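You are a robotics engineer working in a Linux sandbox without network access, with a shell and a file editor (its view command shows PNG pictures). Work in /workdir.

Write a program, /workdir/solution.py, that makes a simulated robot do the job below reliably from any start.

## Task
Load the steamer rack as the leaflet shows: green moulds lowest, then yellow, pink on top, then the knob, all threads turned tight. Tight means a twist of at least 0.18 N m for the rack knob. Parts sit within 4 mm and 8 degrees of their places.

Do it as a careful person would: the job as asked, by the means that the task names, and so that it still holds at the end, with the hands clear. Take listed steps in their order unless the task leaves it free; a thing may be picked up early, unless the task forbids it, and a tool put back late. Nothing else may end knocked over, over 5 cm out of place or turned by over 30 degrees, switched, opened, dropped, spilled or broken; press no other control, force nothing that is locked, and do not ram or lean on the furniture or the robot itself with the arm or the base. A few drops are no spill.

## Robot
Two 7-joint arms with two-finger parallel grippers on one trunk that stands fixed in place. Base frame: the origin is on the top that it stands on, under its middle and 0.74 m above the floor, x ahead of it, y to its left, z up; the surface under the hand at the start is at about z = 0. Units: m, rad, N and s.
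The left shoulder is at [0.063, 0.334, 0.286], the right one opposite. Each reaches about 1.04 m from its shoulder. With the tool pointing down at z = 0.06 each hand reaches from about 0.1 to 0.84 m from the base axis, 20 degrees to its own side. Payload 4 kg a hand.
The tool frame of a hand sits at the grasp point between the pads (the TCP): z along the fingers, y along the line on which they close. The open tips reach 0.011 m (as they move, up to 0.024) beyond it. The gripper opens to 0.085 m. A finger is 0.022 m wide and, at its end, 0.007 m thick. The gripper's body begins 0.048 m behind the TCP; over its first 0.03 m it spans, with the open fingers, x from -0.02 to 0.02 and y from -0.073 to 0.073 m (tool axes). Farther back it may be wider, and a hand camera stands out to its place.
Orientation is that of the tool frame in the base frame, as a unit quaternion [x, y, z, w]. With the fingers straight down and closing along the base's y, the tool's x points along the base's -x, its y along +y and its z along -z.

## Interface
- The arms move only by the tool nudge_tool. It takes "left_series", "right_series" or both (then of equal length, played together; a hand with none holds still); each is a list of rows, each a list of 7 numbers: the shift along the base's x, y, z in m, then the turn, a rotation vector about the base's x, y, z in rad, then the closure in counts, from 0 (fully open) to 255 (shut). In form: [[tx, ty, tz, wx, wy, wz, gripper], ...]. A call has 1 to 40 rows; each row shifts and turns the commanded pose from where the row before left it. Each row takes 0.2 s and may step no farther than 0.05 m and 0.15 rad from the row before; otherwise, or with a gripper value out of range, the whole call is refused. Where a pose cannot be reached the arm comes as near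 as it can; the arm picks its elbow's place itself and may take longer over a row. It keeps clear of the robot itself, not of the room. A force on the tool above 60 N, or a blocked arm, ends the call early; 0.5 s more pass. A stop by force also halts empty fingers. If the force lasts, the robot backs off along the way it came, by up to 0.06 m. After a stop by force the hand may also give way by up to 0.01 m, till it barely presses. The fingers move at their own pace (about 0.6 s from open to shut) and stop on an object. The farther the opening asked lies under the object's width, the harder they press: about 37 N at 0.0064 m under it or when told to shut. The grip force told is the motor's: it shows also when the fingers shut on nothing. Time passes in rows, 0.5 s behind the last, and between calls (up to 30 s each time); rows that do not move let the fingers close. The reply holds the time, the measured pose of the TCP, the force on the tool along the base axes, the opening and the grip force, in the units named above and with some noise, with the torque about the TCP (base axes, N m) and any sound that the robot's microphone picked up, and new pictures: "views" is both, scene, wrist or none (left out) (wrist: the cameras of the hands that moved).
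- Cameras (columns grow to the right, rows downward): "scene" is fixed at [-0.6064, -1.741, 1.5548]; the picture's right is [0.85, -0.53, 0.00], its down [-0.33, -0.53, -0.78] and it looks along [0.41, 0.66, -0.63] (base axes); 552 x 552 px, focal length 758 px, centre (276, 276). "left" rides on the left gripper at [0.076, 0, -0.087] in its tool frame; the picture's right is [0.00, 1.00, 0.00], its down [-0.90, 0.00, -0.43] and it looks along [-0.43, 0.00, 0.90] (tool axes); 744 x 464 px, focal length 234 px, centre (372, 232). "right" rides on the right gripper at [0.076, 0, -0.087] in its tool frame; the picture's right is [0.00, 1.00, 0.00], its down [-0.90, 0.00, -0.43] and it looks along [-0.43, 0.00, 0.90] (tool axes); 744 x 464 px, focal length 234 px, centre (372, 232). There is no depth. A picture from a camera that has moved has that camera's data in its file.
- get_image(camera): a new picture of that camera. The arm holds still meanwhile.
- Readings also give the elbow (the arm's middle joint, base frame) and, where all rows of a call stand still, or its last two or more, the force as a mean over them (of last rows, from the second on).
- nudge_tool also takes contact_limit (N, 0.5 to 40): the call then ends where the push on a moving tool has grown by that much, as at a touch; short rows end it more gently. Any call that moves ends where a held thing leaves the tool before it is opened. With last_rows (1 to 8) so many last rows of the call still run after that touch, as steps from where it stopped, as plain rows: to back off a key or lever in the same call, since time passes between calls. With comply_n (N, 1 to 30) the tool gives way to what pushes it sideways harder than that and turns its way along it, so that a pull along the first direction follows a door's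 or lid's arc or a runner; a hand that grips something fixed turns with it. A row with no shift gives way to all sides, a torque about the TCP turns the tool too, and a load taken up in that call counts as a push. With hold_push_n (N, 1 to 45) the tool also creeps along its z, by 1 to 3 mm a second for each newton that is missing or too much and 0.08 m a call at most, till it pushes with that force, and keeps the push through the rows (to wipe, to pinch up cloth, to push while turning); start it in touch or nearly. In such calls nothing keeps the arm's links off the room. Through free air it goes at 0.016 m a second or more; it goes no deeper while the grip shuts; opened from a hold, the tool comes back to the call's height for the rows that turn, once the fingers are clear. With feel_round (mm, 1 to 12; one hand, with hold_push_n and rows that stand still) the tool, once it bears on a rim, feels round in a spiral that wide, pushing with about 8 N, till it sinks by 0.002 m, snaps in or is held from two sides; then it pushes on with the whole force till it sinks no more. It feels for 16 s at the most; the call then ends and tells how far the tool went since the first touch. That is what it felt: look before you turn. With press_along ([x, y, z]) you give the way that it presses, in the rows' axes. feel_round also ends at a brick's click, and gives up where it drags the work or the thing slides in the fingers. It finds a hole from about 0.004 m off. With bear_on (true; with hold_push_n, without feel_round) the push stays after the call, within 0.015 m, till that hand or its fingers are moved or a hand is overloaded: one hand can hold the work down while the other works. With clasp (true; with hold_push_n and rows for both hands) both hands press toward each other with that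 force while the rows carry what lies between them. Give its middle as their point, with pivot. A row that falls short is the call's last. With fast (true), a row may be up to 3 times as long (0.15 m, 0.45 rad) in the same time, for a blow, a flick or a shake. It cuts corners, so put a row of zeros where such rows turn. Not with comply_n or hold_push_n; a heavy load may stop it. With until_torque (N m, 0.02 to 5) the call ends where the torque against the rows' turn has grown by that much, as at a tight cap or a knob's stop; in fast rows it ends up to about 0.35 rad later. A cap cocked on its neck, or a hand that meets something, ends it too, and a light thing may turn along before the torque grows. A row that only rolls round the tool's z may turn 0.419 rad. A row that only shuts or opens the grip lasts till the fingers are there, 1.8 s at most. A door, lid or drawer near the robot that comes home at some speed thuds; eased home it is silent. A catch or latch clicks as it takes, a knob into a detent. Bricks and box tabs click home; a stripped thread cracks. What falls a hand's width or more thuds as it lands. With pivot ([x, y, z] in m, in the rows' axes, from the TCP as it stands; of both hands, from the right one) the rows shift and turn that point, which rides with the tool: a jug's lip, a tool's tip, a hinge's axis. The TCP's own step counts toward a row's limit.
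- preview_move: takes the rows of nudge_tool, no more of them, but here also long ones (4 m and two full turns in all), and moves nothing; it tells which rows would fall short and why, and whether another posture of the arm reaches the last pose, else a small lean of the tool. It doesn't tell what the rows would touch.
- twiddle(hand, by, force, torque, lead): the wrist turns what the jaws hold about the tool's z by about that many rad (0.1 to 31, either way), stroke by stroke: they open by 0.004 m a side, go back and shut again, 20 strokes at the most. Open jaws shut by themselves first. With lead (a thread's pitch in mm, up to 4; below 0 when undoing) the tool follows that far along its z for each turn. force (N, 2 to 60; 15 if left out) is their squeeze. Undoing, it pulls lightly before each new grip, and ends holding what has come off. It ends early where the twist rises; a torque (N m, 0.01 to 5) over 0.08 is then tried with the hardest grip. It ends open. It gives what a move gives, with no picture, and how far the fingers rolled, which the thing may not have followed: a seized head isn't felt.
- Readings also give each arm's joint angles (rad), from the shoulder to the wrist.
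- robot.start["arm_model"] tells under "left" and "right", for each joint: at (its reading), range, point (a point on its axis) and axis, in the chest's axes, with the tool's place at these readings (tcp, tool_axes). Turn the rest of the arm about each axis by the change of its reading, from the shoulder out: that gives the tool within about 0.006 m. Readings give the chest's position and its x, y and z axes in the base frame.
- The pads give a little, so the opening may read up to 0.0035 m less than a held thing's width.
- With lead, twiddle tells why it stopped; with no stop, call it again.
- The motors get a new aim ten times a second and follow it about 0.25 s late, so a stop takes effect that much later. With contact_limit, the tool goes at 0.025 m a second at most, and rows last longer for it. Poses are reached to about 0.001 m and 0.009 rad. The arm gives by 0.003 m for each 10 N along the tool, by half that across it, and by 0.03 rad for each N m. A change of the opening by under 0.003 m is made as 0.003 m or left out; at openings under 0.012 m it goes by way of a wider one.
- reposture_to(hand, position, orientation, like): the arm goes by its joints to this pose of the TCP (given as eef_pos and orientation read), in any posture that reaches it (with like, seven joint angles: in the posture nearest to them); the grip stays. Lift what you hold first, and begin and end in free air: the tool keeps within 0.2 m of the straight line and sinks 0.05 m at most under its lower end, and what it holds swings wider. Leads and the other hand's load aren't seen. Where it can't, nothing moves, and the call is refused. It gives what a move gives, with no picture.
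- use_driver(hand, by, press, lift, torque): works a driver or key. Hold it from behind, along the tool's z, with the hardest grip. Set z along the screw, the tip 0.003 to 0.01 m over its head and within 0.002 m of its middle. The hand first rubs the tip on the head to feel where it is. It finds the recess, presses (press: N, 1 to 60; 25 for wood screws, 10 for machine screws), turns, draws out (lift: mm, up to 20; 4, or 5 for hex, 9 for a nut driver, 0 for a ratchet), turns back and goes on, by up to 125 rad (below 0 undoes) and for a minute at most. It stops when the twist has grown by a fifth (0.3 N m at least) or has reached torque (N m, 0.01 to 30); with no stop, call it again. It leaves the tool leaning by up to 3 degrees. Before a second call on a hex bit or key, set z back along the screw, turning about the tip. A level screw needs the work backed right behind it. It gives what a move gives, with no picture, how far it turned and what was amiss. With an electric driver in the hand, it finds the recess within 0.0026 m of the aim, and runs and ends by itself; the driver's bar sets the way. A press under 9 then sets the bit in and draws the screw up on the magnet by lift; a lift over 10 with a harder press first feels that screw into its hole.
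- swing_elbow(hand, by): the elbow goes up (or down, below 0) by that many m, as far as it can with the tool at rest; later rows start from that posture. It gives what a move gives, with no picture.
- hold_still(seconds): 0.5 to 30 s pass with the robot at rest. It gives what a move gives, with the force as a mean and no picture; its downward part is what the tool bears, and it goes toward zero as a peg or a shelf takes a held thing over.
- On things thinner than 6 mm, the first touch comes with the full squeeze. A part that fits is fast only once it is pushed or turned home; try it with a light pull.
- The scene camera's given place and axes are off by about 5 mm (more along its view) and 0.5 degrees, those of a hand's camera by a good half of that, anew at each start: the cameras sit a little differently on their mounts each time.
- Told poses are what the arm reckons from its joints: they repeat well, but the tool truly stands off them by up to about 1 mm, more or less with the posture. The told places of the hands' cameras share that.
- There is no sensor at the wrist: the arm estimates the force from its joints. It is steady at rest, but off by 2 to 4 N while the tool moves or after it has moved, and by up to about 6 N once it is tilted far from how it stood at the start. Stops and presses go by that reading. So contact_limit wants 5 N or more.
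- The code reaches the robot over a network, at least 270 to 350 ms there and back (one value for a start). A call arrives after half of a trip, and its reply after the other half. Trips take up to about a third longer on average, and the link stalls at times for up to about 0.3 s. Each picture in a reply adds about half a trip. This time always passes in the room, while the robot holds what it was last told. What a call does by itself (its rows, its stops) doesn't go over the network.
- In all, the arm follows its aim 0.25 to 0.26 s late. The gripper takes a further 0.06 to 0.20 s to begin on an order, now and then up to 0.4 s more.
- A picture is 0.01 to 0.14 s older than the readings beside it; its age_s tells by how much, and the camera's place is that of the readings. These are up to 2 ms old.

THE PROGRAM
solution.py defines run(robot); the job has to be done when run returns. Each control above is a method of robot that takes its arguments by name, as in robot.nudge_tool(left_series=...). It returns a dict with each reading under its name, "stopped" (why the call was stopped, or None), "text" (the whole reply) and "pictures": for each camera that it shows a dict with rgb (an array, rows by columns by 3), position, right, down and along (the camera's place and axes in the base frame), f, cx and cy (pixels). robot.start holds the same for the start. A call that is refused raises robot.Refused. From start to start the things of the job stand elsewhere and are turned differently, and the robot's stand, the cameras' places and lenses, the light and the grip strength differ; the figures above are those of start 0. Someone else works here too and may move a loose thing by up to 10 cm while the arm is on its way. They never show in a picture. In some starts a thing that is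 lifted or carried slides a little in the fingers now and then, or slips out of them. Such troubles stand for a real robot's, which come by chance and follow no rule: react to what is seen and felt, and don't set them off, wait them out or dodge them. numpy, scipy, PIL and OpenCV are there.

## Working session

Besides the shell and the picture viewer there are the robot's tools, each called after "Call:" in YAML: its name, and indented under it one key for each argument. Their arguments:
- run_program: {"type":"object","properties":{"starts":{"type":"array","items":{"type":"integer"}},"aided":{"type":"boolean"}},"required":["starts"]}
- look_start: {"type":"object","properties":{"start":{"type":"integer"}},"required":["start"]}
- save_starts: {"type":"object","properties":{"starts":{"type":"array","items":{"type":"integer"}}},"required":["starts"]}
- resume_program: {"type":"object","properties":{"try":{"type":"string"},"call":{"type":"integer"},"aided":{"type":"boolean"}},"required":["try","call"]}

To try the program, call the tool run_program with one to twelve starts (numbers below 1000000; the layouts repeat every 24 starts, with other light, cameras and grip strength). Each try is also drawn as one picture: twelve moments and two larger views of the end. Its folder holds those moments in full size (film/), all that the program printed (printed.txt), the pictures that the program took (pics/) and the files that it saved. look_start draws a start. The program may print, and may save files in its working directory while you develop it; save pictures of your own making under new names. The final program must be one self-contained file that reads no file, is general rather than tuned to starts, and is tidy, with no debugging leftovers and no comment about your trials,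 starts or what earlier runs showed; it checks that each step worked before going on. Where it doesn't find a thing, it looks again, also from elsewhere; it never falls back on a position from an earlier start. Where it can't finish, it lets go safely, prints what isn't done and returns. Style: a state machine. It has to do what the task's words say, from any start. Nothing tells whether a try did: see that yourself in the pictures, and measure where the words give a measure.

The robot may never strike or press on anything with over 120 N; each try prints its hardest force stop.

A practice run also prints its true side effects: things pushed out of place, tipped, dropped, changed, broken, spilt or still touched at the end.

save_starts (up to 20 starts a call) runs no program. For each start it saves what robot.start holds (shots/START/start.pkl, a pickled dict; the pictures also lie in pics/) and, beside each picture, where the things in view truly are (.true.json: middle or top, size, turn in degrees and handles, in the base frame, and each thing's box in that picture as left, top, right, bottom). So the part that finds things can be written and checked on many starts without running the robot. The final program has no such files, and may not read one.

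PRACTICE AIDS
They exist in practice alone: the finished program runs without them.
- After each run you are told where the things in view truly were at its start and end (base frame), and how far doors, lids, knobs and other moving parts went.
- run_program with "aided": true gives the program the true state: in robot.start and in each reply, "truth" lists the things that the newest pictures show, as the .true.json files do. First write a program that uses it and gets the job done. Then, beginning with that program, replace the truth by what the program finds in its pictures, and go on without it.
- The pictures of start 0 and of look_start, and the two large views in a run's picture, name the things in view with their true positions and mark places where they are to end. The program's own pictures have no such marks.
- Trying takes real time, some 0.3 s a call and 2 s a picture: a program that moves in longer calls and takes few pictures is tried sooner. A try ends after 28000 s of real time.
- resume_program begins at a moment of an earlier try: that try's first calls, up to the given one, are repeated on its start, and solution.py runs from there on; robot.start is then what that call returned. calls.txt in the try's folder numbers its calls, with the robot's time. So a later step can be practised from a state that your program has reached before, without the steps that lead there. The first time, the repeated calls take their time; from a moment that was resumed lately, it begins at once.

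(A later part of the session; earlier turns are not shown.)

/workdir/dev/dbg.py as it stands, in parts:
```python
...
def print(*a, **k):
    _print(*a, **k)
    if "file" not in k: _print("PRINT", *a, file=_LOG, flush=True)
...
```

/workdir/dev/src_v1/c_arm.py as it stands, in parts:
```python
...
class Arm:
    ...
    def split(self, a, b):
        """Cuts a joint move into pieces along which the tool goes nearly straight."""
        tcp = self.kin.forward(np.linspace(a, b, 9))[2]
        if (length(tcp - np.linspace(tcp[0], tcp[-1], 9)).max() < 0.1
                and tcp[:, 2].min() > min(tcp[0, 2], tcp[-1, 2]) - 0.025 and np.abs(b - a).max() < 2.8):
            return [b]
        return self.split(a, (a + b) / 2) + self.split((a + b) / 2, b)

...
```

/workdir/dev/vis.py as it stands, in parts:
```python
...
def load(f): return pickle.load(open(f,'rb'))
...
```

```bash
cd /workdir && cat src/e_fit.py; cat dev/sheet.py
```

```text
# ------------------------------------------------------------------------------ measuring parts

def circle(radius, z, count, brighter=0, at=(0.0, 0.0), far_only=False):
    """Rows for the points of a level circle: place, outward direction, brighter side, far_only.

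    `brighter` is 1 for outside, -1 for inside and 0 if unknown.  A circle that is `far_only`
    shows as an edge only where it faces away from the camera."""
    outward = heading(np.arange(count) * TAU / count)
    return np.column_stack([at + radius * outward, np.tile(z, count), outward,
                            np.tile((0, brighter, far_only), (count, 1))])


RIMS = {"plate": circle(RADIUS["plate"], SHEET, 120, -1), "foot": circle(0.069, 0.0075, 120)}


def plate_circles(filled=()):
    """Rows for a plate's rim, vents and holes; in place of a hole that is filled, the mould's rim shows."""
    rows = [RIMS["plate"][::2]]
    for number, angle in enumerate(np.arange(3) * TAU / 3):
        hole = HOLE_OFFSET * heading(angle)
        rows.append(circle(0.025, MOULD_SEAT, 24, 0, hole) if number in filled else circle(HOLE_RADIUS, SHEET, 24, 1, hole))
        rows += [circle(VENT_RADIUS, SHEET, 6, 1, out * heading(angle + TAU / 6 + by)) for out, by in VENTS]
    return np.vstack(rows)


CIRCLES = {"plate": plate_circles(), "foot": RIMS["foot"], "mould": circle(0.025, 0.034, 60),
           "knob": np.vstack([circle(0.0161, 0.04, 60), circle(0.018, 0.038, 48, far_only=True)]),
           "spacer": np.vstack([circle(0.011, 0.0255, 36), circle(0.0056, 0.025, 24)])}
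DOWN_THE_BORE = np.vstack([circle(0.011, 0.0255, 24), circle(BORE_RADIUS, 0, 48, -1)])
KNOB_FACE = circle(0.0161, 0.04, 60, -1)             # it is lighter than the fluted edge round it
MOULD_OUTLINE = np.vstack([circle(0.0256, 0.019, 72)[:36], circle(0.0256, 0.034, 72)[36:]])     # seen from its +y side
SIDEWAYS = circle(1, 0, 6)[:, :3]


def placed(rows, state):
    """The points of these rows and their outward directions, for a state (x, y, base, yaw)."""
    spin = turn(2, state[3]).T
    return rows[:, :3] @ spin + state[:3], rows[:, 3:6] @ spin


def find_edges(shot, rows, state, window):
    """Looks across each point of a part's circles for the strongest edge within `window` pixels.

    Gives the rows that have one, its pixel, the way across it, and how many rows were in sight."""
    points, outward = placed(rows, state)
    pixels = shot.project(points)
    along = shot.project(points + 1e-4 * np.cross(UP, outward)) - pixels
    across = along[:, ::-1] * (-1, 1) / (length(along)[:, None] + 1e-12)
    steps = np.arange(-window - 1, window + 1.01, 0.5)
    rgb, seen = shot.read(pixels[:, None] + steps[:, None] * across[:, None])
    slope = rgb[:, 2:] - rgb[:, :-2]
    strength = np.where(rows[:, 6:7] == 0, length(slope) / math.sqrt(3), rows[:, 6:7] * slope.mean(-1))
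    best = (strength[:, 1:-1] * (1 - 0.5 * (steps[2:-2] / window) ** 2)).argmax(1) + 1
    before, peak, after = (strength[np.arange(len(rows)), best + k] for k in (-1, 0, 1))
    offset = steps[best + 1] + 0.25 * (before - after) / np.minimum(before - 2 * peak + after, -1e-6)
    rays = points - shot.eye
    in_sight = (seen.all(1) & (length(rays[:, :2]) < -WIDEST_VIEW * rays[:, 2])
                & ((rows[:, 7] == 0) | ((rays * outward).sum(1) > 0)))
    good = in_sight & (peak > 4) & (peak >= np.maximum(before, after))
    return rows[good], (pixels + offset[:, None] * across)[good], across[good], in_sight.sum()


def fit(shots, parts, windows=(5, 3, 2), height=False, mount=False, circles=CIRCLES):
    """Moves the parts to where their circles match the edges in the pictures.

    With `height` their heights are fitted too, and with `mount` the camera's place on the hand.
    Gives for each part the share of its points in sight that lie on an edge."""
    arm = shots[0].arm
    free = np.array([1, 1, height, 1])
    for window in windows:
        states = np.array([(*part.xy, part.base, part.yaw) for part in parts])
        edges = [(shot, k, *find_edges(shot, circles[part.kind], states[k], window))
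                 for shot in shots for k, part in enumerate(parts)]
        edges = [entry for entry in edges if entry[-1] > 10]

        def misses(change):
            moved = states + change[6:].reshape(-1, 4) * free
            camera = arm.mount + change[:6] if mount else None
            return [((shot.project(placed(rows, moved[k])[0], camera) - pixels) * across).sum(1)
                    for shot, k, rows, pixels, across, _ in edges]

        stiffness = np.r_[np.full(6, 30), np.ravel([(10, 10, 100, 1 if part.kind == "plate" else 1e5) for part in parts])]
        change = least_squares(lambda x: np.concatenate(misses(x) + [x * stiffness]), np.zeros(len(stiffness)),
                               loss="soft_l1", f_scale=window / 8, x_scale=1e-3, max_nfev=8).x
        left_over = misses(change)
        for part, state in zip(parts, states + change[6:].reshape(-1, 4) * free):
            part.xy, part.base, part.yaw = state[:2], state[2], state[3]
        if mount:
            arm.mount = arm.mount + change[:6]
    matched, in_sight = np.zeros((2, len(parts)))
    for (_, k, *_, count), miss in zip(edges, left_over):
        matched[k] += np.sum(np.abs(miss) < 1.2)
        in_sight[k] += count
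    return matched / np.maximum(in_sight, 24)


def best_fit(shot, part, rows, shifts, windows, height=False):
    """A fit from several first guesses, for circles that have others close beside them."""
    guesses = [replace(part, xy=part.xy + shift[:2], base=part.base + shift[2]) for shift in (np.zeros(3), *shifts)]
    matches = [fit([shot], [guess], windows, height, circles={part.kind: rows})[0] for guess in guesses]
    best = guesses[np.argmax(matches)]
    part.xy, part.base = best.xy, best.base
    return max(matches)


def contrast(shot, rows, state):
    """How unlike it is outside a part's circles and inside, and how well the brighter side fits; up to 2."""
    points, outward = placed(rows, state)
    rgb, seen = shot.read(shot.project(points[:, None] + np.array([[-0.002], [0.002]]) * outward[:, None]))
    step, seen = rgb[:, 1] - rgb[:, 0], seen.all(1)
    brighter = np.where(rows[:, 6] == 0, length(step) / 2, rows[:, 6] * step.mean(1))
    return np.sum((np.tanh(length(step) / 50) + np.tanh(brighter / 30))[seen]) / max(seen.sum(), 20)


def measure(shot, part, height=False, filled=(), spin=TAU / 6):
    """Moves a part to where it is seen, close to its known place, and gives how well it matches there.

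    A plate may have some of its holes filled, and may have turned by as much as `spin`."""
    if part.kind != "plate":
        return fit([shot], [part], (9, 5, 3, 2), height)[0]
    rows = plate_circles(filled)
    fit([shot], [part], (7, 5, 3, 2), height, circles=RIMS)
    part.yaw += max(np.arange(-spin, spin, 0.025),
                    key=lambda by: contrast(shot, rows, (*part.xy, part.base, part.yaw + by)) - 0.02 * abs(by))
    return fit([shot], [part], (3, 2), height, circles={"plate": rows})[0]


def measure_below(shot, part):
    """The same for a part below the camera, and its height too; of a knob it is the top face that counts."""
    if part.kind in ("plate", "mould"):
        return measure(shot, part, height=True)
    fit([shot], [part], (9, 5))
    if part.kind == "knob":
        return best_fit(shot, part, KNOB_FACE, 0.0012 * SIDEWAYS, (3, 2, 2), height=True)
    return best_fit(shot, part, CIRCLES["spacer"], 0.003 * SIDEWAYS, (4, 3, 2), height=True)


def measure_held(shot, part):
    """The same for a part in the fingers, which may have slid down; of a spacer it is the bore's lower end that counts."""
    if part.kind == "spacer":
        return best_fit(shot, part, DOWN_THE_BORE, 0.0025 * SIDEWAYS, (4, 3, 2))
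    if part.kind == "knob":
        return best_fit(shot, part, CIRCLES["knob"], np.outer((-0.002, -0.004, -0.006, -0.008), UP), (4, 3, 2), height=True)
    if part.kind == "plate":
        return measure(shot, part, height=True)
    seen = replace(part, yaw=bearing(shot.eye[:2] - part.xy) - math.pi / 2)
    match = fit([shot], [seen], (9, 5, 3, 3), height=True, circles={"mould": MOULD_OUTLINE})[0]
    part.xy, part.base = seen.xy, (part.base + seen.base) / 2      # its fluted outline gives the height only roughly
    return match


def confirmed(shot, part):
    """Whether a part that seems to be on the table also shows the finer edges of its kind."""
    return fit([shot], [part])[0] >= 0.5 or (part.kind == "knob" and measure_below(shot, replace(part)) > 0.65)


def sight_disc(shot, disc, filled, astray):
    """The foot, or a plate with these holes filled, as it is seen at its known height; or None.

    Unless it may have gone astray, it is sought only close to its known place."""
    rim, seen = RIMS[disc.kind][0], replace(disc)
    if astray:
        grid, score = roundness(shot, disc.base + rim[2], rim[:1])
        score[length(grid - disc.xy) > STRAYING] = 0
        seen.xy = grid[np.unravel_index(score.argmax(), score.shape)]
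    match = measure(shot, seen, filled=filled, spin=math.pi if astray else TAU / 6)
    return seen if match > 0.38 and (disc.kind == "plate" or identify(shot, "foot", seen.xy)) else None


def sight_rod(shot, xy):
    """The middle of the rod's tip, close to the rack's: an even disc, dark or bright, in a ring of another shade."""
    steps = np.arange(-0.0018, 0.0018, 0.0001)
    places = np.dstack(np.meshgrid(xy[0] + steps, xy[1] + steps, ROD_TOP)).reshape(-1, 1, 3)
    around = np.column_stack([heading(np.arange(24) * TAU / 24), np.zeros(24)])
    core, disc, ring = (shot.read(shot.project(places + radius * around))[0] for radius in (0.0015, 0.0028, 0.0044))
    score = (np.tanh(length(ring - disc) / 25) - np.tanh(length(disc - core) / 25)).mean(1)
    return places[(score - (length(places[:, 0, :2] - xy) / 0.004) ** 2).argmax(), 0, :2]


"""Contact sheet of the slantwise rack pictures of some tries: python dev/sheet.py RUN start:x,y ..."""
import glob, json, sys, numpy as np, cv2
run=sys.argv[1]; rows=[]
for a in sys.argv[2:]:
    s,xy=a.split(':'); xy=np.array(list(map(float,xy.split(','))))
    tiles=[]
    for f in sorted(glob.glob(f'/workdir/runs/{run}_start{s}/pics/*.json')):
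        if 'scene' in f or '/000_' in f: continue
        c=json.load(open(f)); p=np.array(c['position']); d=np.hypot(*(p[:2]-xy))
        tier=(p[2]-0.19-0.054)/0.046
        if abs(d-0.18)<0.012 and 0.22<p[2]<0.345 and abs(tier-round(tier))<0.13:
            R=np.array([c['right'],c['down'],c['along']]); 
            t=np.r_[xy,p[2]-0.19-0.018]-p
            # virtual camera looking at the tier, upright
            z=t/np.linalg.norm(t); x=np.cross(z,[0,0,1.]); x/=np.linalg.norm(x); y=np.cross(z,x)
            W,H,F=300,240,480
            u,v=np.meshgrid(np.arange(W)-W/2,np.arange(H)-H/2)
            rays=u[...,None]*x+v[...,None]*y+F*z; q=rays@R.T
            im=cv2.imread(f[:-5]+'.png')
            im=cv2.remap(im,(q[...,0]/q[...,2]*c['f']+c['cx']).astype('f4'),(q[...,1]/q[...,2]*c['f']+c['cy']).astype('f4'),cv2.INTER_CUBIC)
            cv2.putText(im,f"{s} {f.split('/')[-1][:3]} z{p[2]:.3f}",(3,14),0,.45,(0,255,255),1)
            tiles.append(im)
    print(s,len(tiles))
    tiles=(tiles+[np.zeros((240,300,3),'u1')]*5)[:5]
    rows.append(np.hstack(tiles))
cv2.imwrite('/workdir/pics/z.png',np.vstack(rows))
```

```bash
cd /workdir && cat > dev/lp.py <<'EOF'
import glob,json,sys,numpy as np
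d=sys.argv[1]; xy=np.array(list(map(float,sys.argv[2].split(','))))
out=[]
for f in sorted(glob.glob(d+'/pics/*.json')):
    if 'scene' in f or '/000_' in f: continue
    c=json.load(open(f)); p=np.array(c['position'])
    out.append('%s(%.2f,%.2f,%.3f|%.3f)'%(f.split('/')[-1][:5],*p,np.hypot(*(p[:2]-xy))))
print(' '.join(out))
EOF
python dev/lp.py runs/046_start251 0.286,-0.157; echo; python dev/lp.py runs/046_start257 0.257,0.0; echo;  python dev/lp.py runs/046_start261 0.297,-0.157
```

```text
019_r(0.33,-0.04,0.361|0.124) 025_r(0.30,-0.16,0.360|0.014) 028_r(0.30,-0.45,0.361|0.294) 033_l(0.38,0.22,0.329|0.387) 038_l(0.32,-0.05,0.359|0.111) 044_l(0.33,0.25,0.359|0.407) 054_l(0.25,0.05,0.200|0.209) 064_l(0.28,-0.16,0.333|0.004) 072_l(0.28,-0.16,0.327|0.004) 083_r(0.21,-0.29,0.214|0.156) 092_r(0.31,-0.17,0.240|0.030) 094_r(0.32,-0.17,0.240|0.032) 100_r(0.32,-0.17,0.323|0.033) 105_r(0.31,-0.39,0.199|0.234) 116_r(0.25,-0.17,0.332|0.044) 122_r(0.25,-0.17,0.311|0.042) 135_r(0.38,-0.47,0.215|0.327) 143_r(0.27,-0.22,0.241|0.067) 148_r(0.27,-0.22,0.327|0.067) 151_r(0.45,-0.10,0.245|0.179) 156_l(0.37,0.26,0.208|0.424) 164_l(0.28,-0.16,0.343|0.006) 171_l(0.28,-0.16,0.328|0.008) 174_l(0.39,0.13,0.201|0.306) 185_l(0.28,-0.16,0.334|0.004) 187_l(0.29,-0.16,0.333|0.001) 194_l(0.28,-0.15,0.329|0.003) 200_r(0.23,-0.47,0.209|0.315) 207_r(0.29,-0.17,0.281|0.013) 212_r(0.29,-0.17,0.320|0.012) 216_r(0.31,-0.31,0.199|0.157) 225_r(0.22,-0.08,0.332|0.105) 232_r(0.25,-0.30,0.200|0.144) 235_r(0.28,-0.16,0.361|0.003) 238_r(0.31,-0.31,0.199|0.157) 246_r(0.22,-0.24,0.271|0.104) 251_r(0.22,-0.24,0.309|0.104) 256_r(0.39,-0.39,0.199|0.253) 263_r(0.25,-0.17,0.332|0.041) 268_r(0.25,-0.17,0.310|0.042) 278_r(0.46,-0.16,0.290|0.178) 286_l(0.39,0.33,0.208|0.500) 294_l(0.28,-0.16,0.343|0.005) 300_l(0.28,-0.16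,0.329|0.006) 303_l(0.25,0.21,0.201|0.373) 314_l(0.28,-0.16,0.333|0.004) 316_l(0.28,-0.15,0.333|0.006) 322_l(0.28,-0.16,0.332|0.003) 329_r(0.23,-0.39,0.215|0.240) 335_r(0.22,-0.38,0.214|0.228) 338_r(0.29,-0.36,0.209|0.204) 347_r(0.29,-0.27,0.318|0.116) 350_r(0.33,-0.31,0.199|0.157) 357_r(0.27,-0.16,0.317|0.014) 362_r(0.27,-0.16,0.316|0.013) 365_r(0.31,-0.47,0.199|0.313) 373_r(0.20,-0.21,0.317|0.099) 375_r(0.21,-0.21,0.317|0.096) 380_r(0.21,-0.21,0.316|0.096) 383_r(0.39,-0.31,0.199|0.185) 391_r(0.21,-0.09,0.317|0.101) 396_r(0.21,-0.09,0.315|0.100) 398_r(0.19,-0.31,0.337|0.181) 403_l(0.42,-0.16,0.185|0.139) 412_l(0.28,-0.16,0.321|0.003)

006_r(0.33,-0.04,0.361|0.083) 012_r(0.30,-0.16,0.361|0.166) 017_r(0.30,-0.45,0.361|0.452) 025_l(0.38,0.22,0.330|0.250) 030_l(0.32,-0.05,0.360|0.081) 033_l(0.33,0.25,0.359|0.259) 038_l(0.21,0.20,0.201|0.208) 047_l(0.25,-0.00,0.333|0.005) 054_l(0.26,-0.00,0.328|0.002) 068_r(0.27,-0.24,0.215|0.238) 076_r(0.28,0.02,0.241|0.032) 082_r(0.28,0.02,0.324|0.032) 087_r(0.19,-0.14,0.209|0.154) 095_r(0.23,-0.01,0.235|0.034) 101_r(0.23,-0.01,0.320|0.034) 105_r(0.34,-0.32,0.199|0.329) 117_r(0.28,0.03,0.332|0.038) 123_r(0.28,0.03,0.311|0.038) 125_r(0.18,0.16,0.245|0.179) 133_l(0.38,0.44,0.208|0.458) 143_l(0.25,-0.00,0.342|0.006) 150_l(0.25,-0.00,0.329|0.005) 153_l(0.35,0.28,0.200|0.297) 161_l(0.26,-0.00,0.334|0.003) 168_l(0.35,0.28,0.215|0.296) 172_l(0.25,-0.00,0.359|0.003) 177_l(0.34,0.28,0.200|0.297) 186_l(0.26,-0.00,0.334|0.003) 193_l(0.25,-0.00,0.328|0.004) 206_r(0.18,-0.24,0.217|0.250) 213_r(0.19,-0.24,0.233|0.250) 216_r(0.19,-0.23,0.214|0.240) 226_r(0.29,-0.01,0.286|0.029) 231_r(0.29,-0.00,0.327|0.029) 238_r(0.27,-0.16,0.199|0.161) 245_r(0.19,-0.08,0.270|0.105) 252_r(0.21,-0.17,0.200|0.179) 255_r(0.25,-0.00,0.361|0.004) 260_r(0.27,-0.16,0.199|0.160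) 268_r(0.18,0.06,0.332|0.104) 273_r(0.18,0.06,0.310|0.102) 277_r(0.34,-0.24,0.199|0.256) 287_r(0.22,0.01,0.272|0.037) 292_r(0.22,0.01,0.310|0.040) 294_r(0.43,0.02,0.290|0.178) 301_l(0.37,0.53,0.209|0.540) 313_l(0.25,-0.00,0.344|0.006) 319_l(0.25,-0.00,0.328|0.004) 326_l(0.21,0.37,0.201|0.369) 336_l(0.25,-0.00,0.334|0.003) 342_l(0.25,-0.00,0.333|0.003) 350_r(0.07,-0.24,0.217|0.302) 359_r(0.24,-0.04,0.335|0.044) 361_r(0.24,-0.04,0.335|0.046) 367_r(0.24,-0.04,0.332|0.045) 373_r(0.26,-0.32,0.215|0.316) 380_r(0.28,-0.00,0.333|0.028) 382_r(0.29,0.00,0.333|0.029) 387_r(0.29,0.00,0.333|0.029) 395_r(0.37,-0.16,0.200|0.193) 402_r(0.32,0.07,0.317|0.094) 407_r(0.32,0.07,0.317|0.096) 409_r(0.38,-0.13,0.336|0.180) 416_l(0.36,0.13,0.187|0.172) 424_l(0.25,-0.00,0.322|0.002)

009_r(0.33,-0.04,0.360|0.123) 013_r(0.30,-0.16,0.360|0.004) 016_r(0.30,-0.45,0.360|0.292) 024_l(0.38,0.22,0.329|0.387) 029_l(0.32,-0.05,0.359|0.109) 035_l(0.33,0.25,0.359|0.409) 046_l(0.26,0.05,0.201|0.216) 066_l(0.26,0.05,0.200|0.215) 076_l(0.29,-0.16,0.333|0.003) 083_l(0.26,0.05,0.214|0.215) 091_l(0.30,-0.15,0.359|0.003) 095_l(0.25,0.06,0.200|0.217) 103_l(0.30,-0.15,0.333|0.003) 110_l(0.30,-0.16,0.329|0.002) 124_r(0.23,-0.31,0.214|0.168) 131_r(0.31,-0.19,0.240|0.035) 137_r(0.31,-0.19,0.322|0.037) 140_r(0.31,-0.39,0.199|0.232) 148_r(0.26,-0.13,0.225|0.041) 154_r(0.26,-0.13,0.308|0.043) 157_r(0.39,-0.47,0.208|0.322) 167_r(0.28,-0.18,0.341|0.032) 173_r(0.28,-0.18,0.320|0.032) 175_r(0.39,0.00,0.244|0.182) 182_l(0.31,0.35,0.207|0.504) 189_l(0.29,-0.15,0.342|0.004) 192_l(0.30,-0.16,0.342|0.001) 198_l(0.30,-0.16,0.324|0.002) 201_l(0.40,0.14,0.200|0.310) 209_l(0.30,-0.15,0.333|0.003) 215_l(0.29,-0.16,0.327|0.003) 224_r(0.11,-0.46,0.216|0.352) 232_r(0.33,-0.20,0.288|0.049) 237_r(0.32,-0.20,0.326|0.047) 240_r(0.31,-0.31,0.208|0.154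) 250_r(0.28,-0.12,0.280|0.036) 255_r(0.28,-0.12,0.318|0.035) 258_r(0.39,-0.39,0.198|0.248) 266_r(0.20,-0.17,0.331|0.102) 271_r(0.19,-0.17,0.309|0.104) 275_r(0.39,-0.31,0.290|0.178) 280_l(0.46,0.37,0.207|0.556) 287_l(0.29,-0.15,0.342|0.005) 294_l(0.29,-0.16,0.328|0.003) 297_l(0.26,0.22,0.201|0.378) 304_l(0.30,-0.16,0.333|0.002) 310_l(0.30,-0.16,0.332|0.002) 315_r(0.23,-0.39,0.215|0.242) 325_r(0.31,-0.13,0.332|0.032) 330_r(0.31,-0.13,0.331|0.033) 337_r(0.31,-0.47,0.199|0.310) 346_r(0.20,-0.17,0.316|0.102) 351_r(0.20,-0.17,0.316|0.102) 355_r(0.40,-0.29,0.198|0.167) 362_r(0.32,-0.14,0.316|0.034) 367_r(0.32,-0.14,0.316|0.035) 369_r(0.40,-0.30,0.336|0.179) 375_l(0.41,0.01,0.187|0.207) 383_l(0.30,-0.15,0.322|0.002)
```

```bash
cd /workdir && rm -f pics/z.png && python - <<'EOF'
import cv2,numpy as np
fs=['046_start251/pics/225_right','046_start257/pics/161_left','046_start257/pics/245_right','046_start261/pics/076_left']
ims=[cv2.imread(f'runs/{f}.png') for f in fs]
for f,im in zip(fs,ims): cv2.putText(im,f,(3,14),0,.5,(0,255,255),1)
cv2.imwrite('pics/z.png',np.vstack([np.hstack(ims[:2]),np.hstack(ims[2:])]))
EOF
```

```text
(no output)
```

View /workdir/pics/z.png

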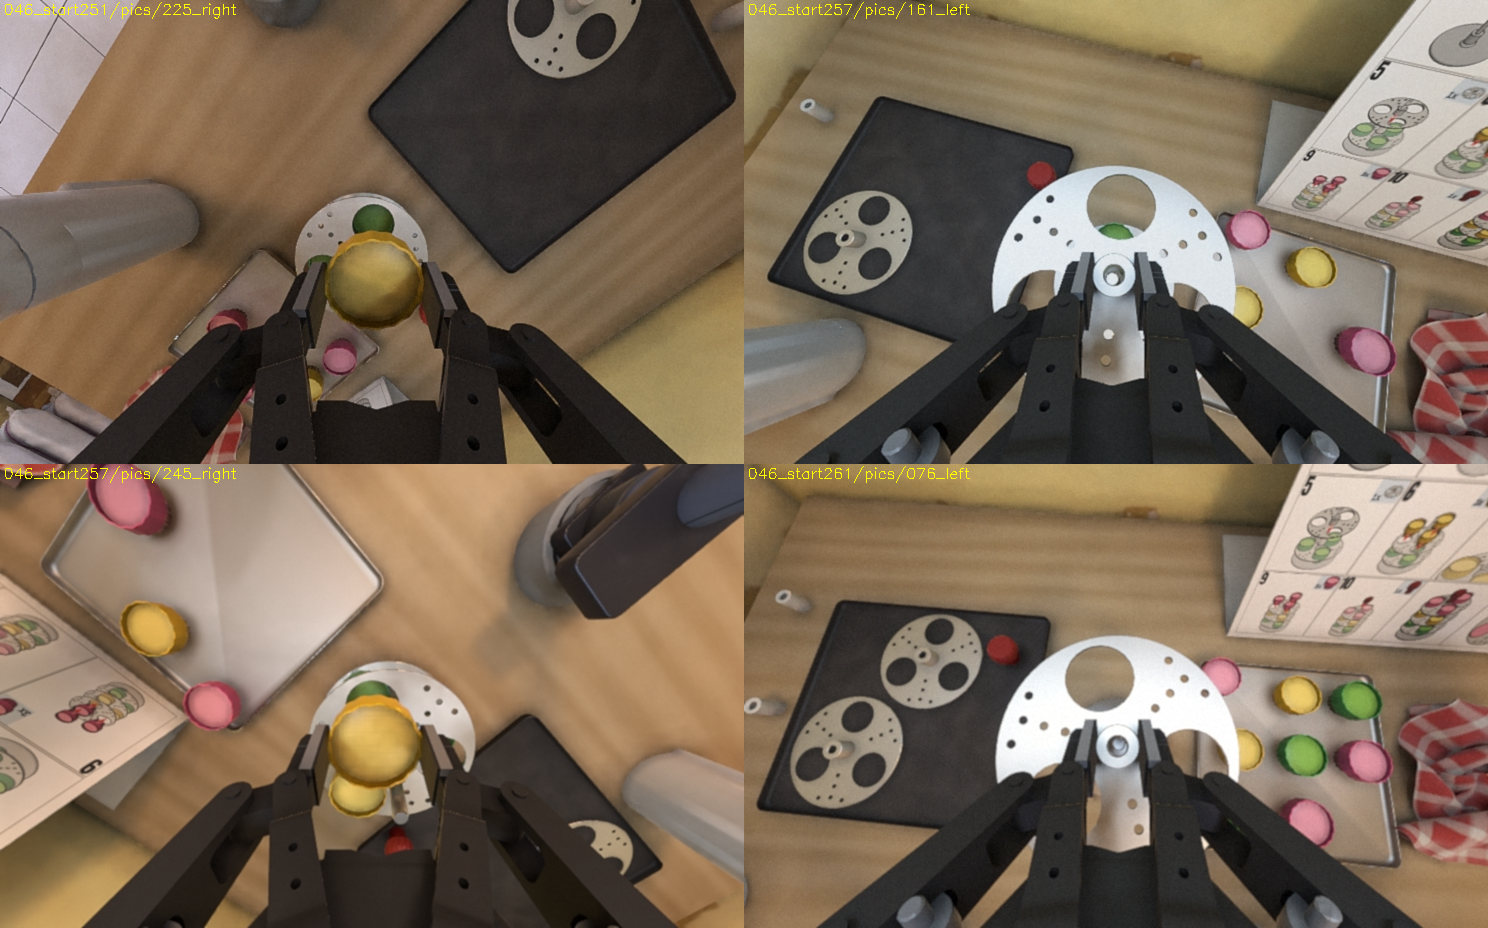

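```bash
cd /workdir && cat src/b_kin.py; md5sum solution.py dev/final_v2.py
```

```text
# ---------------------------------------------------------------------------------- kinematics

class Kinematics:
    """One arm's chain.  All methods take whole arrays of postures or poses."""

    def __init__(self, model, chest):
        self.at = np.array(model["at"])
        self.low, self.high = np.array(model["range"]).T
        points, axes = np.array(model["point"]) + chest, np.array(model["axis"])
        axes /= length(axes)[:, None]
        self.hinges = np.stack([np.c_[points, np.ones(7)], np.c_[axes, np.zeros(7)]], -1)
        self.twists = np.zeros((7, 4, 4))
        self.twists[:, :3, :3] = cross(np.eye(3), axes[:, None])
        self.twists[:, :3, 3] = cross(points, axes)
        self.tool = np.r_[np.c_[np.array(model["tool_axes"]).T, model["tcp"] + chest], [(0, 0, 0, 1)]]
        joints, axes, tcp, self.upright_tool = self.forward(np.zeros(7))
        self.sense = np.sign(axes.sum(1))
        self.shoulder = np.r_[joints[0, :2], joints[1, 2]]
        self.upper, self.fore, self.reach = np.diff(np.r_[joints[[1, 3, 5], 2], tcp[2]])

    def forward(self, q):
        """Joint points, joint axes, TCP and tool axes."""
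        angle = (q - self.at)[..., None, None]
        frames = np.eye(4) + np.sin(angle) * self.twists + (1 - np.cos(angle)) * (self.twists @ self.twists)
        for i in range(1, 7):
            frames[..., i, :, :] = frames[..., i - 1, :, :] @ frames[..., i, :, :]
        hinges, tool = frames @ self.hinges, frames[..., 6, :3, :] @ self.tool
        return hinges[..., :3, 0], hinges[..., :3, 1], tool[..., 3], tool[..., :3]

    def jacobian(self, q):
        """The tool's motion for each joint (7 by 6), the elbow's rise for each, TCP and tool axes."""
        joints, hinges, tcp, tool = self.forward(q)
        rise = cross(hinges, joints[..., 3:4, :] - joints)[..., 2] * (np.arange(7) < 3)
        return np.concatenate([cross(hinges, tcp[..., None, :] - joints), hinges], -1), rise, tcp, tool

    def step(self, q, position, axes):
        """The least joint change towards a tool pose, as the arm itself makes it; the miss before it;
        and the joint change that lifts the elbow most with the tool at rest."""
        jacobian, rise, tcp, tool = self.jacobian(q)
        miss = np.concatenate([position - tcp, 0.5 * cross(transposed(tool), transposed(axes)).sum(-2)], -1)
        wanted = np.concatenate([miss[..., None], transposed(jacobian) @ rise[..., None]], -1)
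        change = jacobian @ np.linalg.solve(transposed(jacobian) @ jacobian + 1e-6 * np.eye(6), wanted)
        return q + change[..., 0], length(miss), rise - change[..., 1]

    def follow(self, q, poses):
        """The postures that rows along these poses lead through; NaN once the arm falls short."""
        track = []
        for position, axes in zip(poses[..., :3], tool_axes(poses)):
            moved = self.step(self.step(q, position, axes)[0], position, axes)[0]
            q = np.where(np.abs(moved - q).max(-1, keepdims=True) < 0.5, moved, np.nan)
            track.append(q)
        return np.array(track)

    def swings(self, q, leeway):
        """The postures on the elbow's way down and on its way up, with the tool at rest.

        They are NaN near the top of its circle: it stops short of it, and might leave it either way."""
        _, _, position, axes = self.forward(q)
        way, least_rate = np.array([[-1.0], [1.0]]), np.array([[0.02], [0.034]]) - 0.03 * leeway
        q, track, going, before = np.stack([q, q]), [], True, 0
        for _ in range(14):
            q, _, lift = self.step(q, position, axes)
            rate = length(lift)
            free = lift * (way / (rate + 1e-9))[..., None]
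            going = going & (rate > least_rate) & ((free * before).sum(-1) >= 0)
            track.append(np.where(going[..., None], q, np.nan))
            q, before = q + 0.17 * free, free
        return np.array(track)

    def agility(self, q):
        """How far a posture is from those in which the hand cannot move in some direction."""
        jacobian = self.jacobian(q)[0]
        return np.sqrt(np.abs(np.linalg.eigvalsh(transposed(jacobian) @ jacobian)[..., 0]))

    def postures(self, poses):
        """For each pose, postures over a range of elbow places; NaN where there is none."""
        position, axes = poses[:, None, :3], tool_axes(poses)[:, None]
        span = position - self.reach * axes[..., 2] - self.shoulder
        far = length(span)[..., None]
        along = (self.upper ** 2 - self.fore ** 2 + far ** 2) / (2 * far)
        side = cross(span, UP)
        side /= length(side)[..., None] + 1e-9
        swivel = np.radians(np.arange(-96, 97, 12))[:, None]
        ring = np.cos(swivel) * cross(side, span / far) + np.sin(swivel) * side
        elbow = span / far * along + np.sqrt(np.maximum(self.upper ** 2 - along ** 2, 0)) * ring
        q1, q2 = bearing(elbow), np.arccos(np.clip(elbow[..., 2] / length(elbow), -1, 1))
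        frame = turn(2, q1) @ turn(1, q2)
        fore = (transposed(frame) @ (span - elbow)[..., None])[..., 0]
        q3, q4 = bearing(fore), np.arccos(np.clip(fore[..., 2] / length(fore), -1, 1))
        rest = transposed(frame @ turn(2, q3) @ turn(1, q4)) @ axes @ self.upright_tool.T
        q5, q6 = bearing(rest[..., 2]), np.arccos(np.clip(rest[..., 2, 2], -1, 1))
        q7 = np.arctan2(rest[..., 2, 1], -rest[..., 2, 0])
        q = np.stack([q1, q2, q3, q4, q5, q6, q7], -1) * self.sense
        moved = self.step(q, position, axes)[0]
        return np.where(np.abs(moved - q).max(-1, keepdims=True) < 0.3, moved, np.nan)

    def slack(self, q):
        """The angle that each joint has left to its limit; the elbow may go closer to being folded."""
        return np.minimum(q - self.low, self.high + 0.1 * (np.arange(7) == 3) - q)

    def elbow_height(self, q):
        return self.forward(q)[0][..., 3, 2]

    def links(self, q):
        """Balls (x, y, z, radius) that cover upper arm, elbow and forearm, and the tool's pose."""
        joints, hinges, tcp, tool = self.forward(q)
        shoulder, elbow, wrist = (joints[..., i, None, :] for i in (1, 3, 5))
        centres = np.concatenate([shoulder + np.array([[0.4], [0.6], [0.8], [1]]) * (elbow - shoulder),
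                                  elbow + np.array([[-0.04], [0.04]]) * hinges[..., 3, None, :],
                                  elbow + np.array([[0.25], [0.5], [0.75], [1]]) * (wrist - elbow)], -2)
        radii = np.broadcast_to([0.05, 0.05, 0.055, 0.065, 0.054, 0.054, 0.052, 0.048, 0.048, 0.055], centres.shape[:-1])
        return np.concatenate([centres, radii[..., None]], -1), tcp, tool


# ------------------------------------------------------------------------- the hand's own shape

CAMERA = np.array([0.076, 0.0, -0.087])              # tool frame
FULLY_OPEN = 0.085
PAD_HALF_WIDTH = 0.011
WRIST_BALLS = np.array([(0, 0, -0.25, 0.047), (0, 0, -0.2, 0.047), (0, 0, -0.145, 0.043),
                        (0.055, 0.025, -0.17, 0.025), (0.055, -0.025, -0.17, 0.025)])
BRACKET_BALLS = np.array([(0.077, 0, -0.1, 0.022), (-0.04, 0, -0.105, 0.024)])


def finger_reach(opening):
    """How far the finger tips stand beyond the TCP: they swing out as they close."""
    return math.sqrt(0.057 ** 2 - (opening / 2 - 0.005) ** 2) - 0.0321


def finger_balls(opening):
    """Balls (x, y, z, radius) in the tool frame that cover the fingers and the palm."""
    pad, tip = opening / 2, finger_reach(opening)
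    balls = [(x, pad + 0.004, tip - z, 0.004) for x in (-0.0075, 0, 0.0075)
             for z in (0.0035, 0.011, 0.019, 0.027, 0.035)]
    balls += [(0, pad + 0.008, tip - z, 0.007) for z in (0.011, 0.021, 0.031)]
    for x in (-0.011, 0, 0.011):
        balls += [(x, pad + y, tip - 0.044, 0.009) for y in (0.009, 0.022)]
        balls += [(x, y, z, 0.008) for y, z in np.linspace((pad + 0.008, tip - 0.053), (0.014, -0.08), 4)]
    for x in (-0.005, 0.005):
        balls += [(x, y, z, 0.01) for y, z in np.linspace((pad + 0.028, tip - 0.052), (0.062, -0.072), 3)]
    balls += [(0, 0.008, -0.06, 0.013), (0, 0.024, -0.076, 0.014), (0, 0.042, -0.084, 0.013)]
    balls = np.array(balls)
    return np.vstack([balls, balls * (1, -1, 1, 1)])


def carried(balls, position, axes):
    """Tool-frame balls in the base frame, for any number of tool poses."""
    centres = position[..., None, :] + balls[:, :3] @ transposed(axes)
    return np.concatenate([centres, np.broadcast_to(balls[:, 3:], centres.shape[:-1] + (1,))], -1)


# ------------------------------------------------------------------------------------ the room

FAR = 0.06                                           # gaps wider than this need not be exact


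def post_gap(balls, posts):
    """Each ball's distance from the nearest upright cylinder (x, y, radius, bottom, top)."""
    x, y, z, size = np.moveaxis(balls, -1, 0)
    gap = np.full(x.shape, FAR)
    for *middle, radius, bottom, top in posts:
        over = np.maximum(z - top, bottom - z)
        near = over - size < FAR
        if near.any():
            out, over = np.sqrt((x[near] - middle[0]) ** 2 + (y[near] - middle[1]) ** 2) - radius, over[near]
            apart = np.where((out > 0) & (over > 0), np.sqrt(out ** 2 + over ** 2), np.maximum(out, over))
            gap[near] = np.minimum(gap[near], apart - size[near])
    return gap


def ball_gap(balls, others):
    """Each ball's distance from the nearest of the others."""
    squares = ((balls[..., :3] ** 2).sum(-1)[..., None] + (others[..., None, :, :3] ** 2).sum(-1)
               - 2 * balls[..., :3] @ transposed(others[..., :3]))
    return (np.sqrt(np.abs(squares)) - others[..., None, :, 3]).min(-1) - balls[..., 3]


class Room:
    """The shelf overhead, the two walls, the leaflet and the robot's camera mast.

    Until the trays have been seen, walls and leaflet are taken to be as near as they can be."""
    SHELF_UNDERSIDE = 0.688
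    MAST = ((0, 0, 0.058, 0, 0.12), (0.025, 0, 0.04, 0.11, 0.17), (-0.06, 0, 0.05, 0.11, 0.2),
            *((0.04 - 0.235 * z, 0, 0.034, z - 0.06, z + 0.06) for z in np.arange(0.2, 0.9, 0.12)))   # it leans back
    CLUTTER = 0.06                                   # nothing loose on the table is higher
    TRAY_PLACES = np.array([(-0.047, -0.083), (-0.047, 0), (0.094, 0.083)])     # of the plates; x and y each sorted
    LAST_ROW = 0.081                                 # of the moulds, behind the shelf's front

    def __init__(self):
        self.shelf_front, self.back_wall, self.side_wall = 0.255, 0.64, 0.41
        self.leaflet_front, self.leaflet_side = 0.39, -0.08

    def fit_round(self, parts):
        """Widens the room by what is seen: the plates' tray stands in its corner, and the leaflet
        beside that tray, behind the last row of moulds."""
        plates = np.sort([part.xy for part in parts if part.kind == "plate"], axis=0)
        if len(plates):
            x, y = (plates - self.TRAY_PLACES[-len(plates):]).min(0)
            x = max([x] + sorted(part.xy[0] - self.LAST_ROW for part in parts if part.kind == "mould")[:-2])
            self.shelf_front = max(self.shelf_front, x)
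            self.back_wall = max(self.back_wall, x + 0.37)
            self.side_wall = max(self.side_wall, y + 0.31)
            self.leaflet_front = max(self.leaflet_front, x + 0.133)
            self.leaflet_side = min(self.leaflet_side, (plates - self.TRAY_PLACES[:len(plates)])[:, 1].max() - 0.37)

    def is_bare(self, xy, radius):
        """Whether a thing this wide stands here on the strip of table between its edge and the trays."""
        on_strip = -0.38 + radius < xy[0] - self.shelf_front < -0.125 - radius and abs(xy[1]) < 0.45
        return on_strip and length(xy) > radius + 0.08

    def gap(self, balls):
        x, y, z, radius = np.moveaxis(balls, -1, 0)
        before, below = self.shelf_front - x, self.SHELF_UNDERSIDE - z
        shelf = np.where((before > 0) & (below > 0), np.hypot(before, below), np.maximum(before, below))
        leaflet = np.maximum.reduce([0.89 * (self.leaflet_front + 0.5 * z - x), z - 0.27, y - self.leaflet_side])
        nearest = np.minimum.reduce([shelf, leaflet, self.back_wall - x, self.side_wall - y])
        return np.minimum(nearest - radius, post_gap(balls, self.MAST))


be5b00aca861051b5ffc6ea61e32029c  solution.py
be5b00aca861051b5ffc6ea61e32029c  dev/final_v2.py
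```

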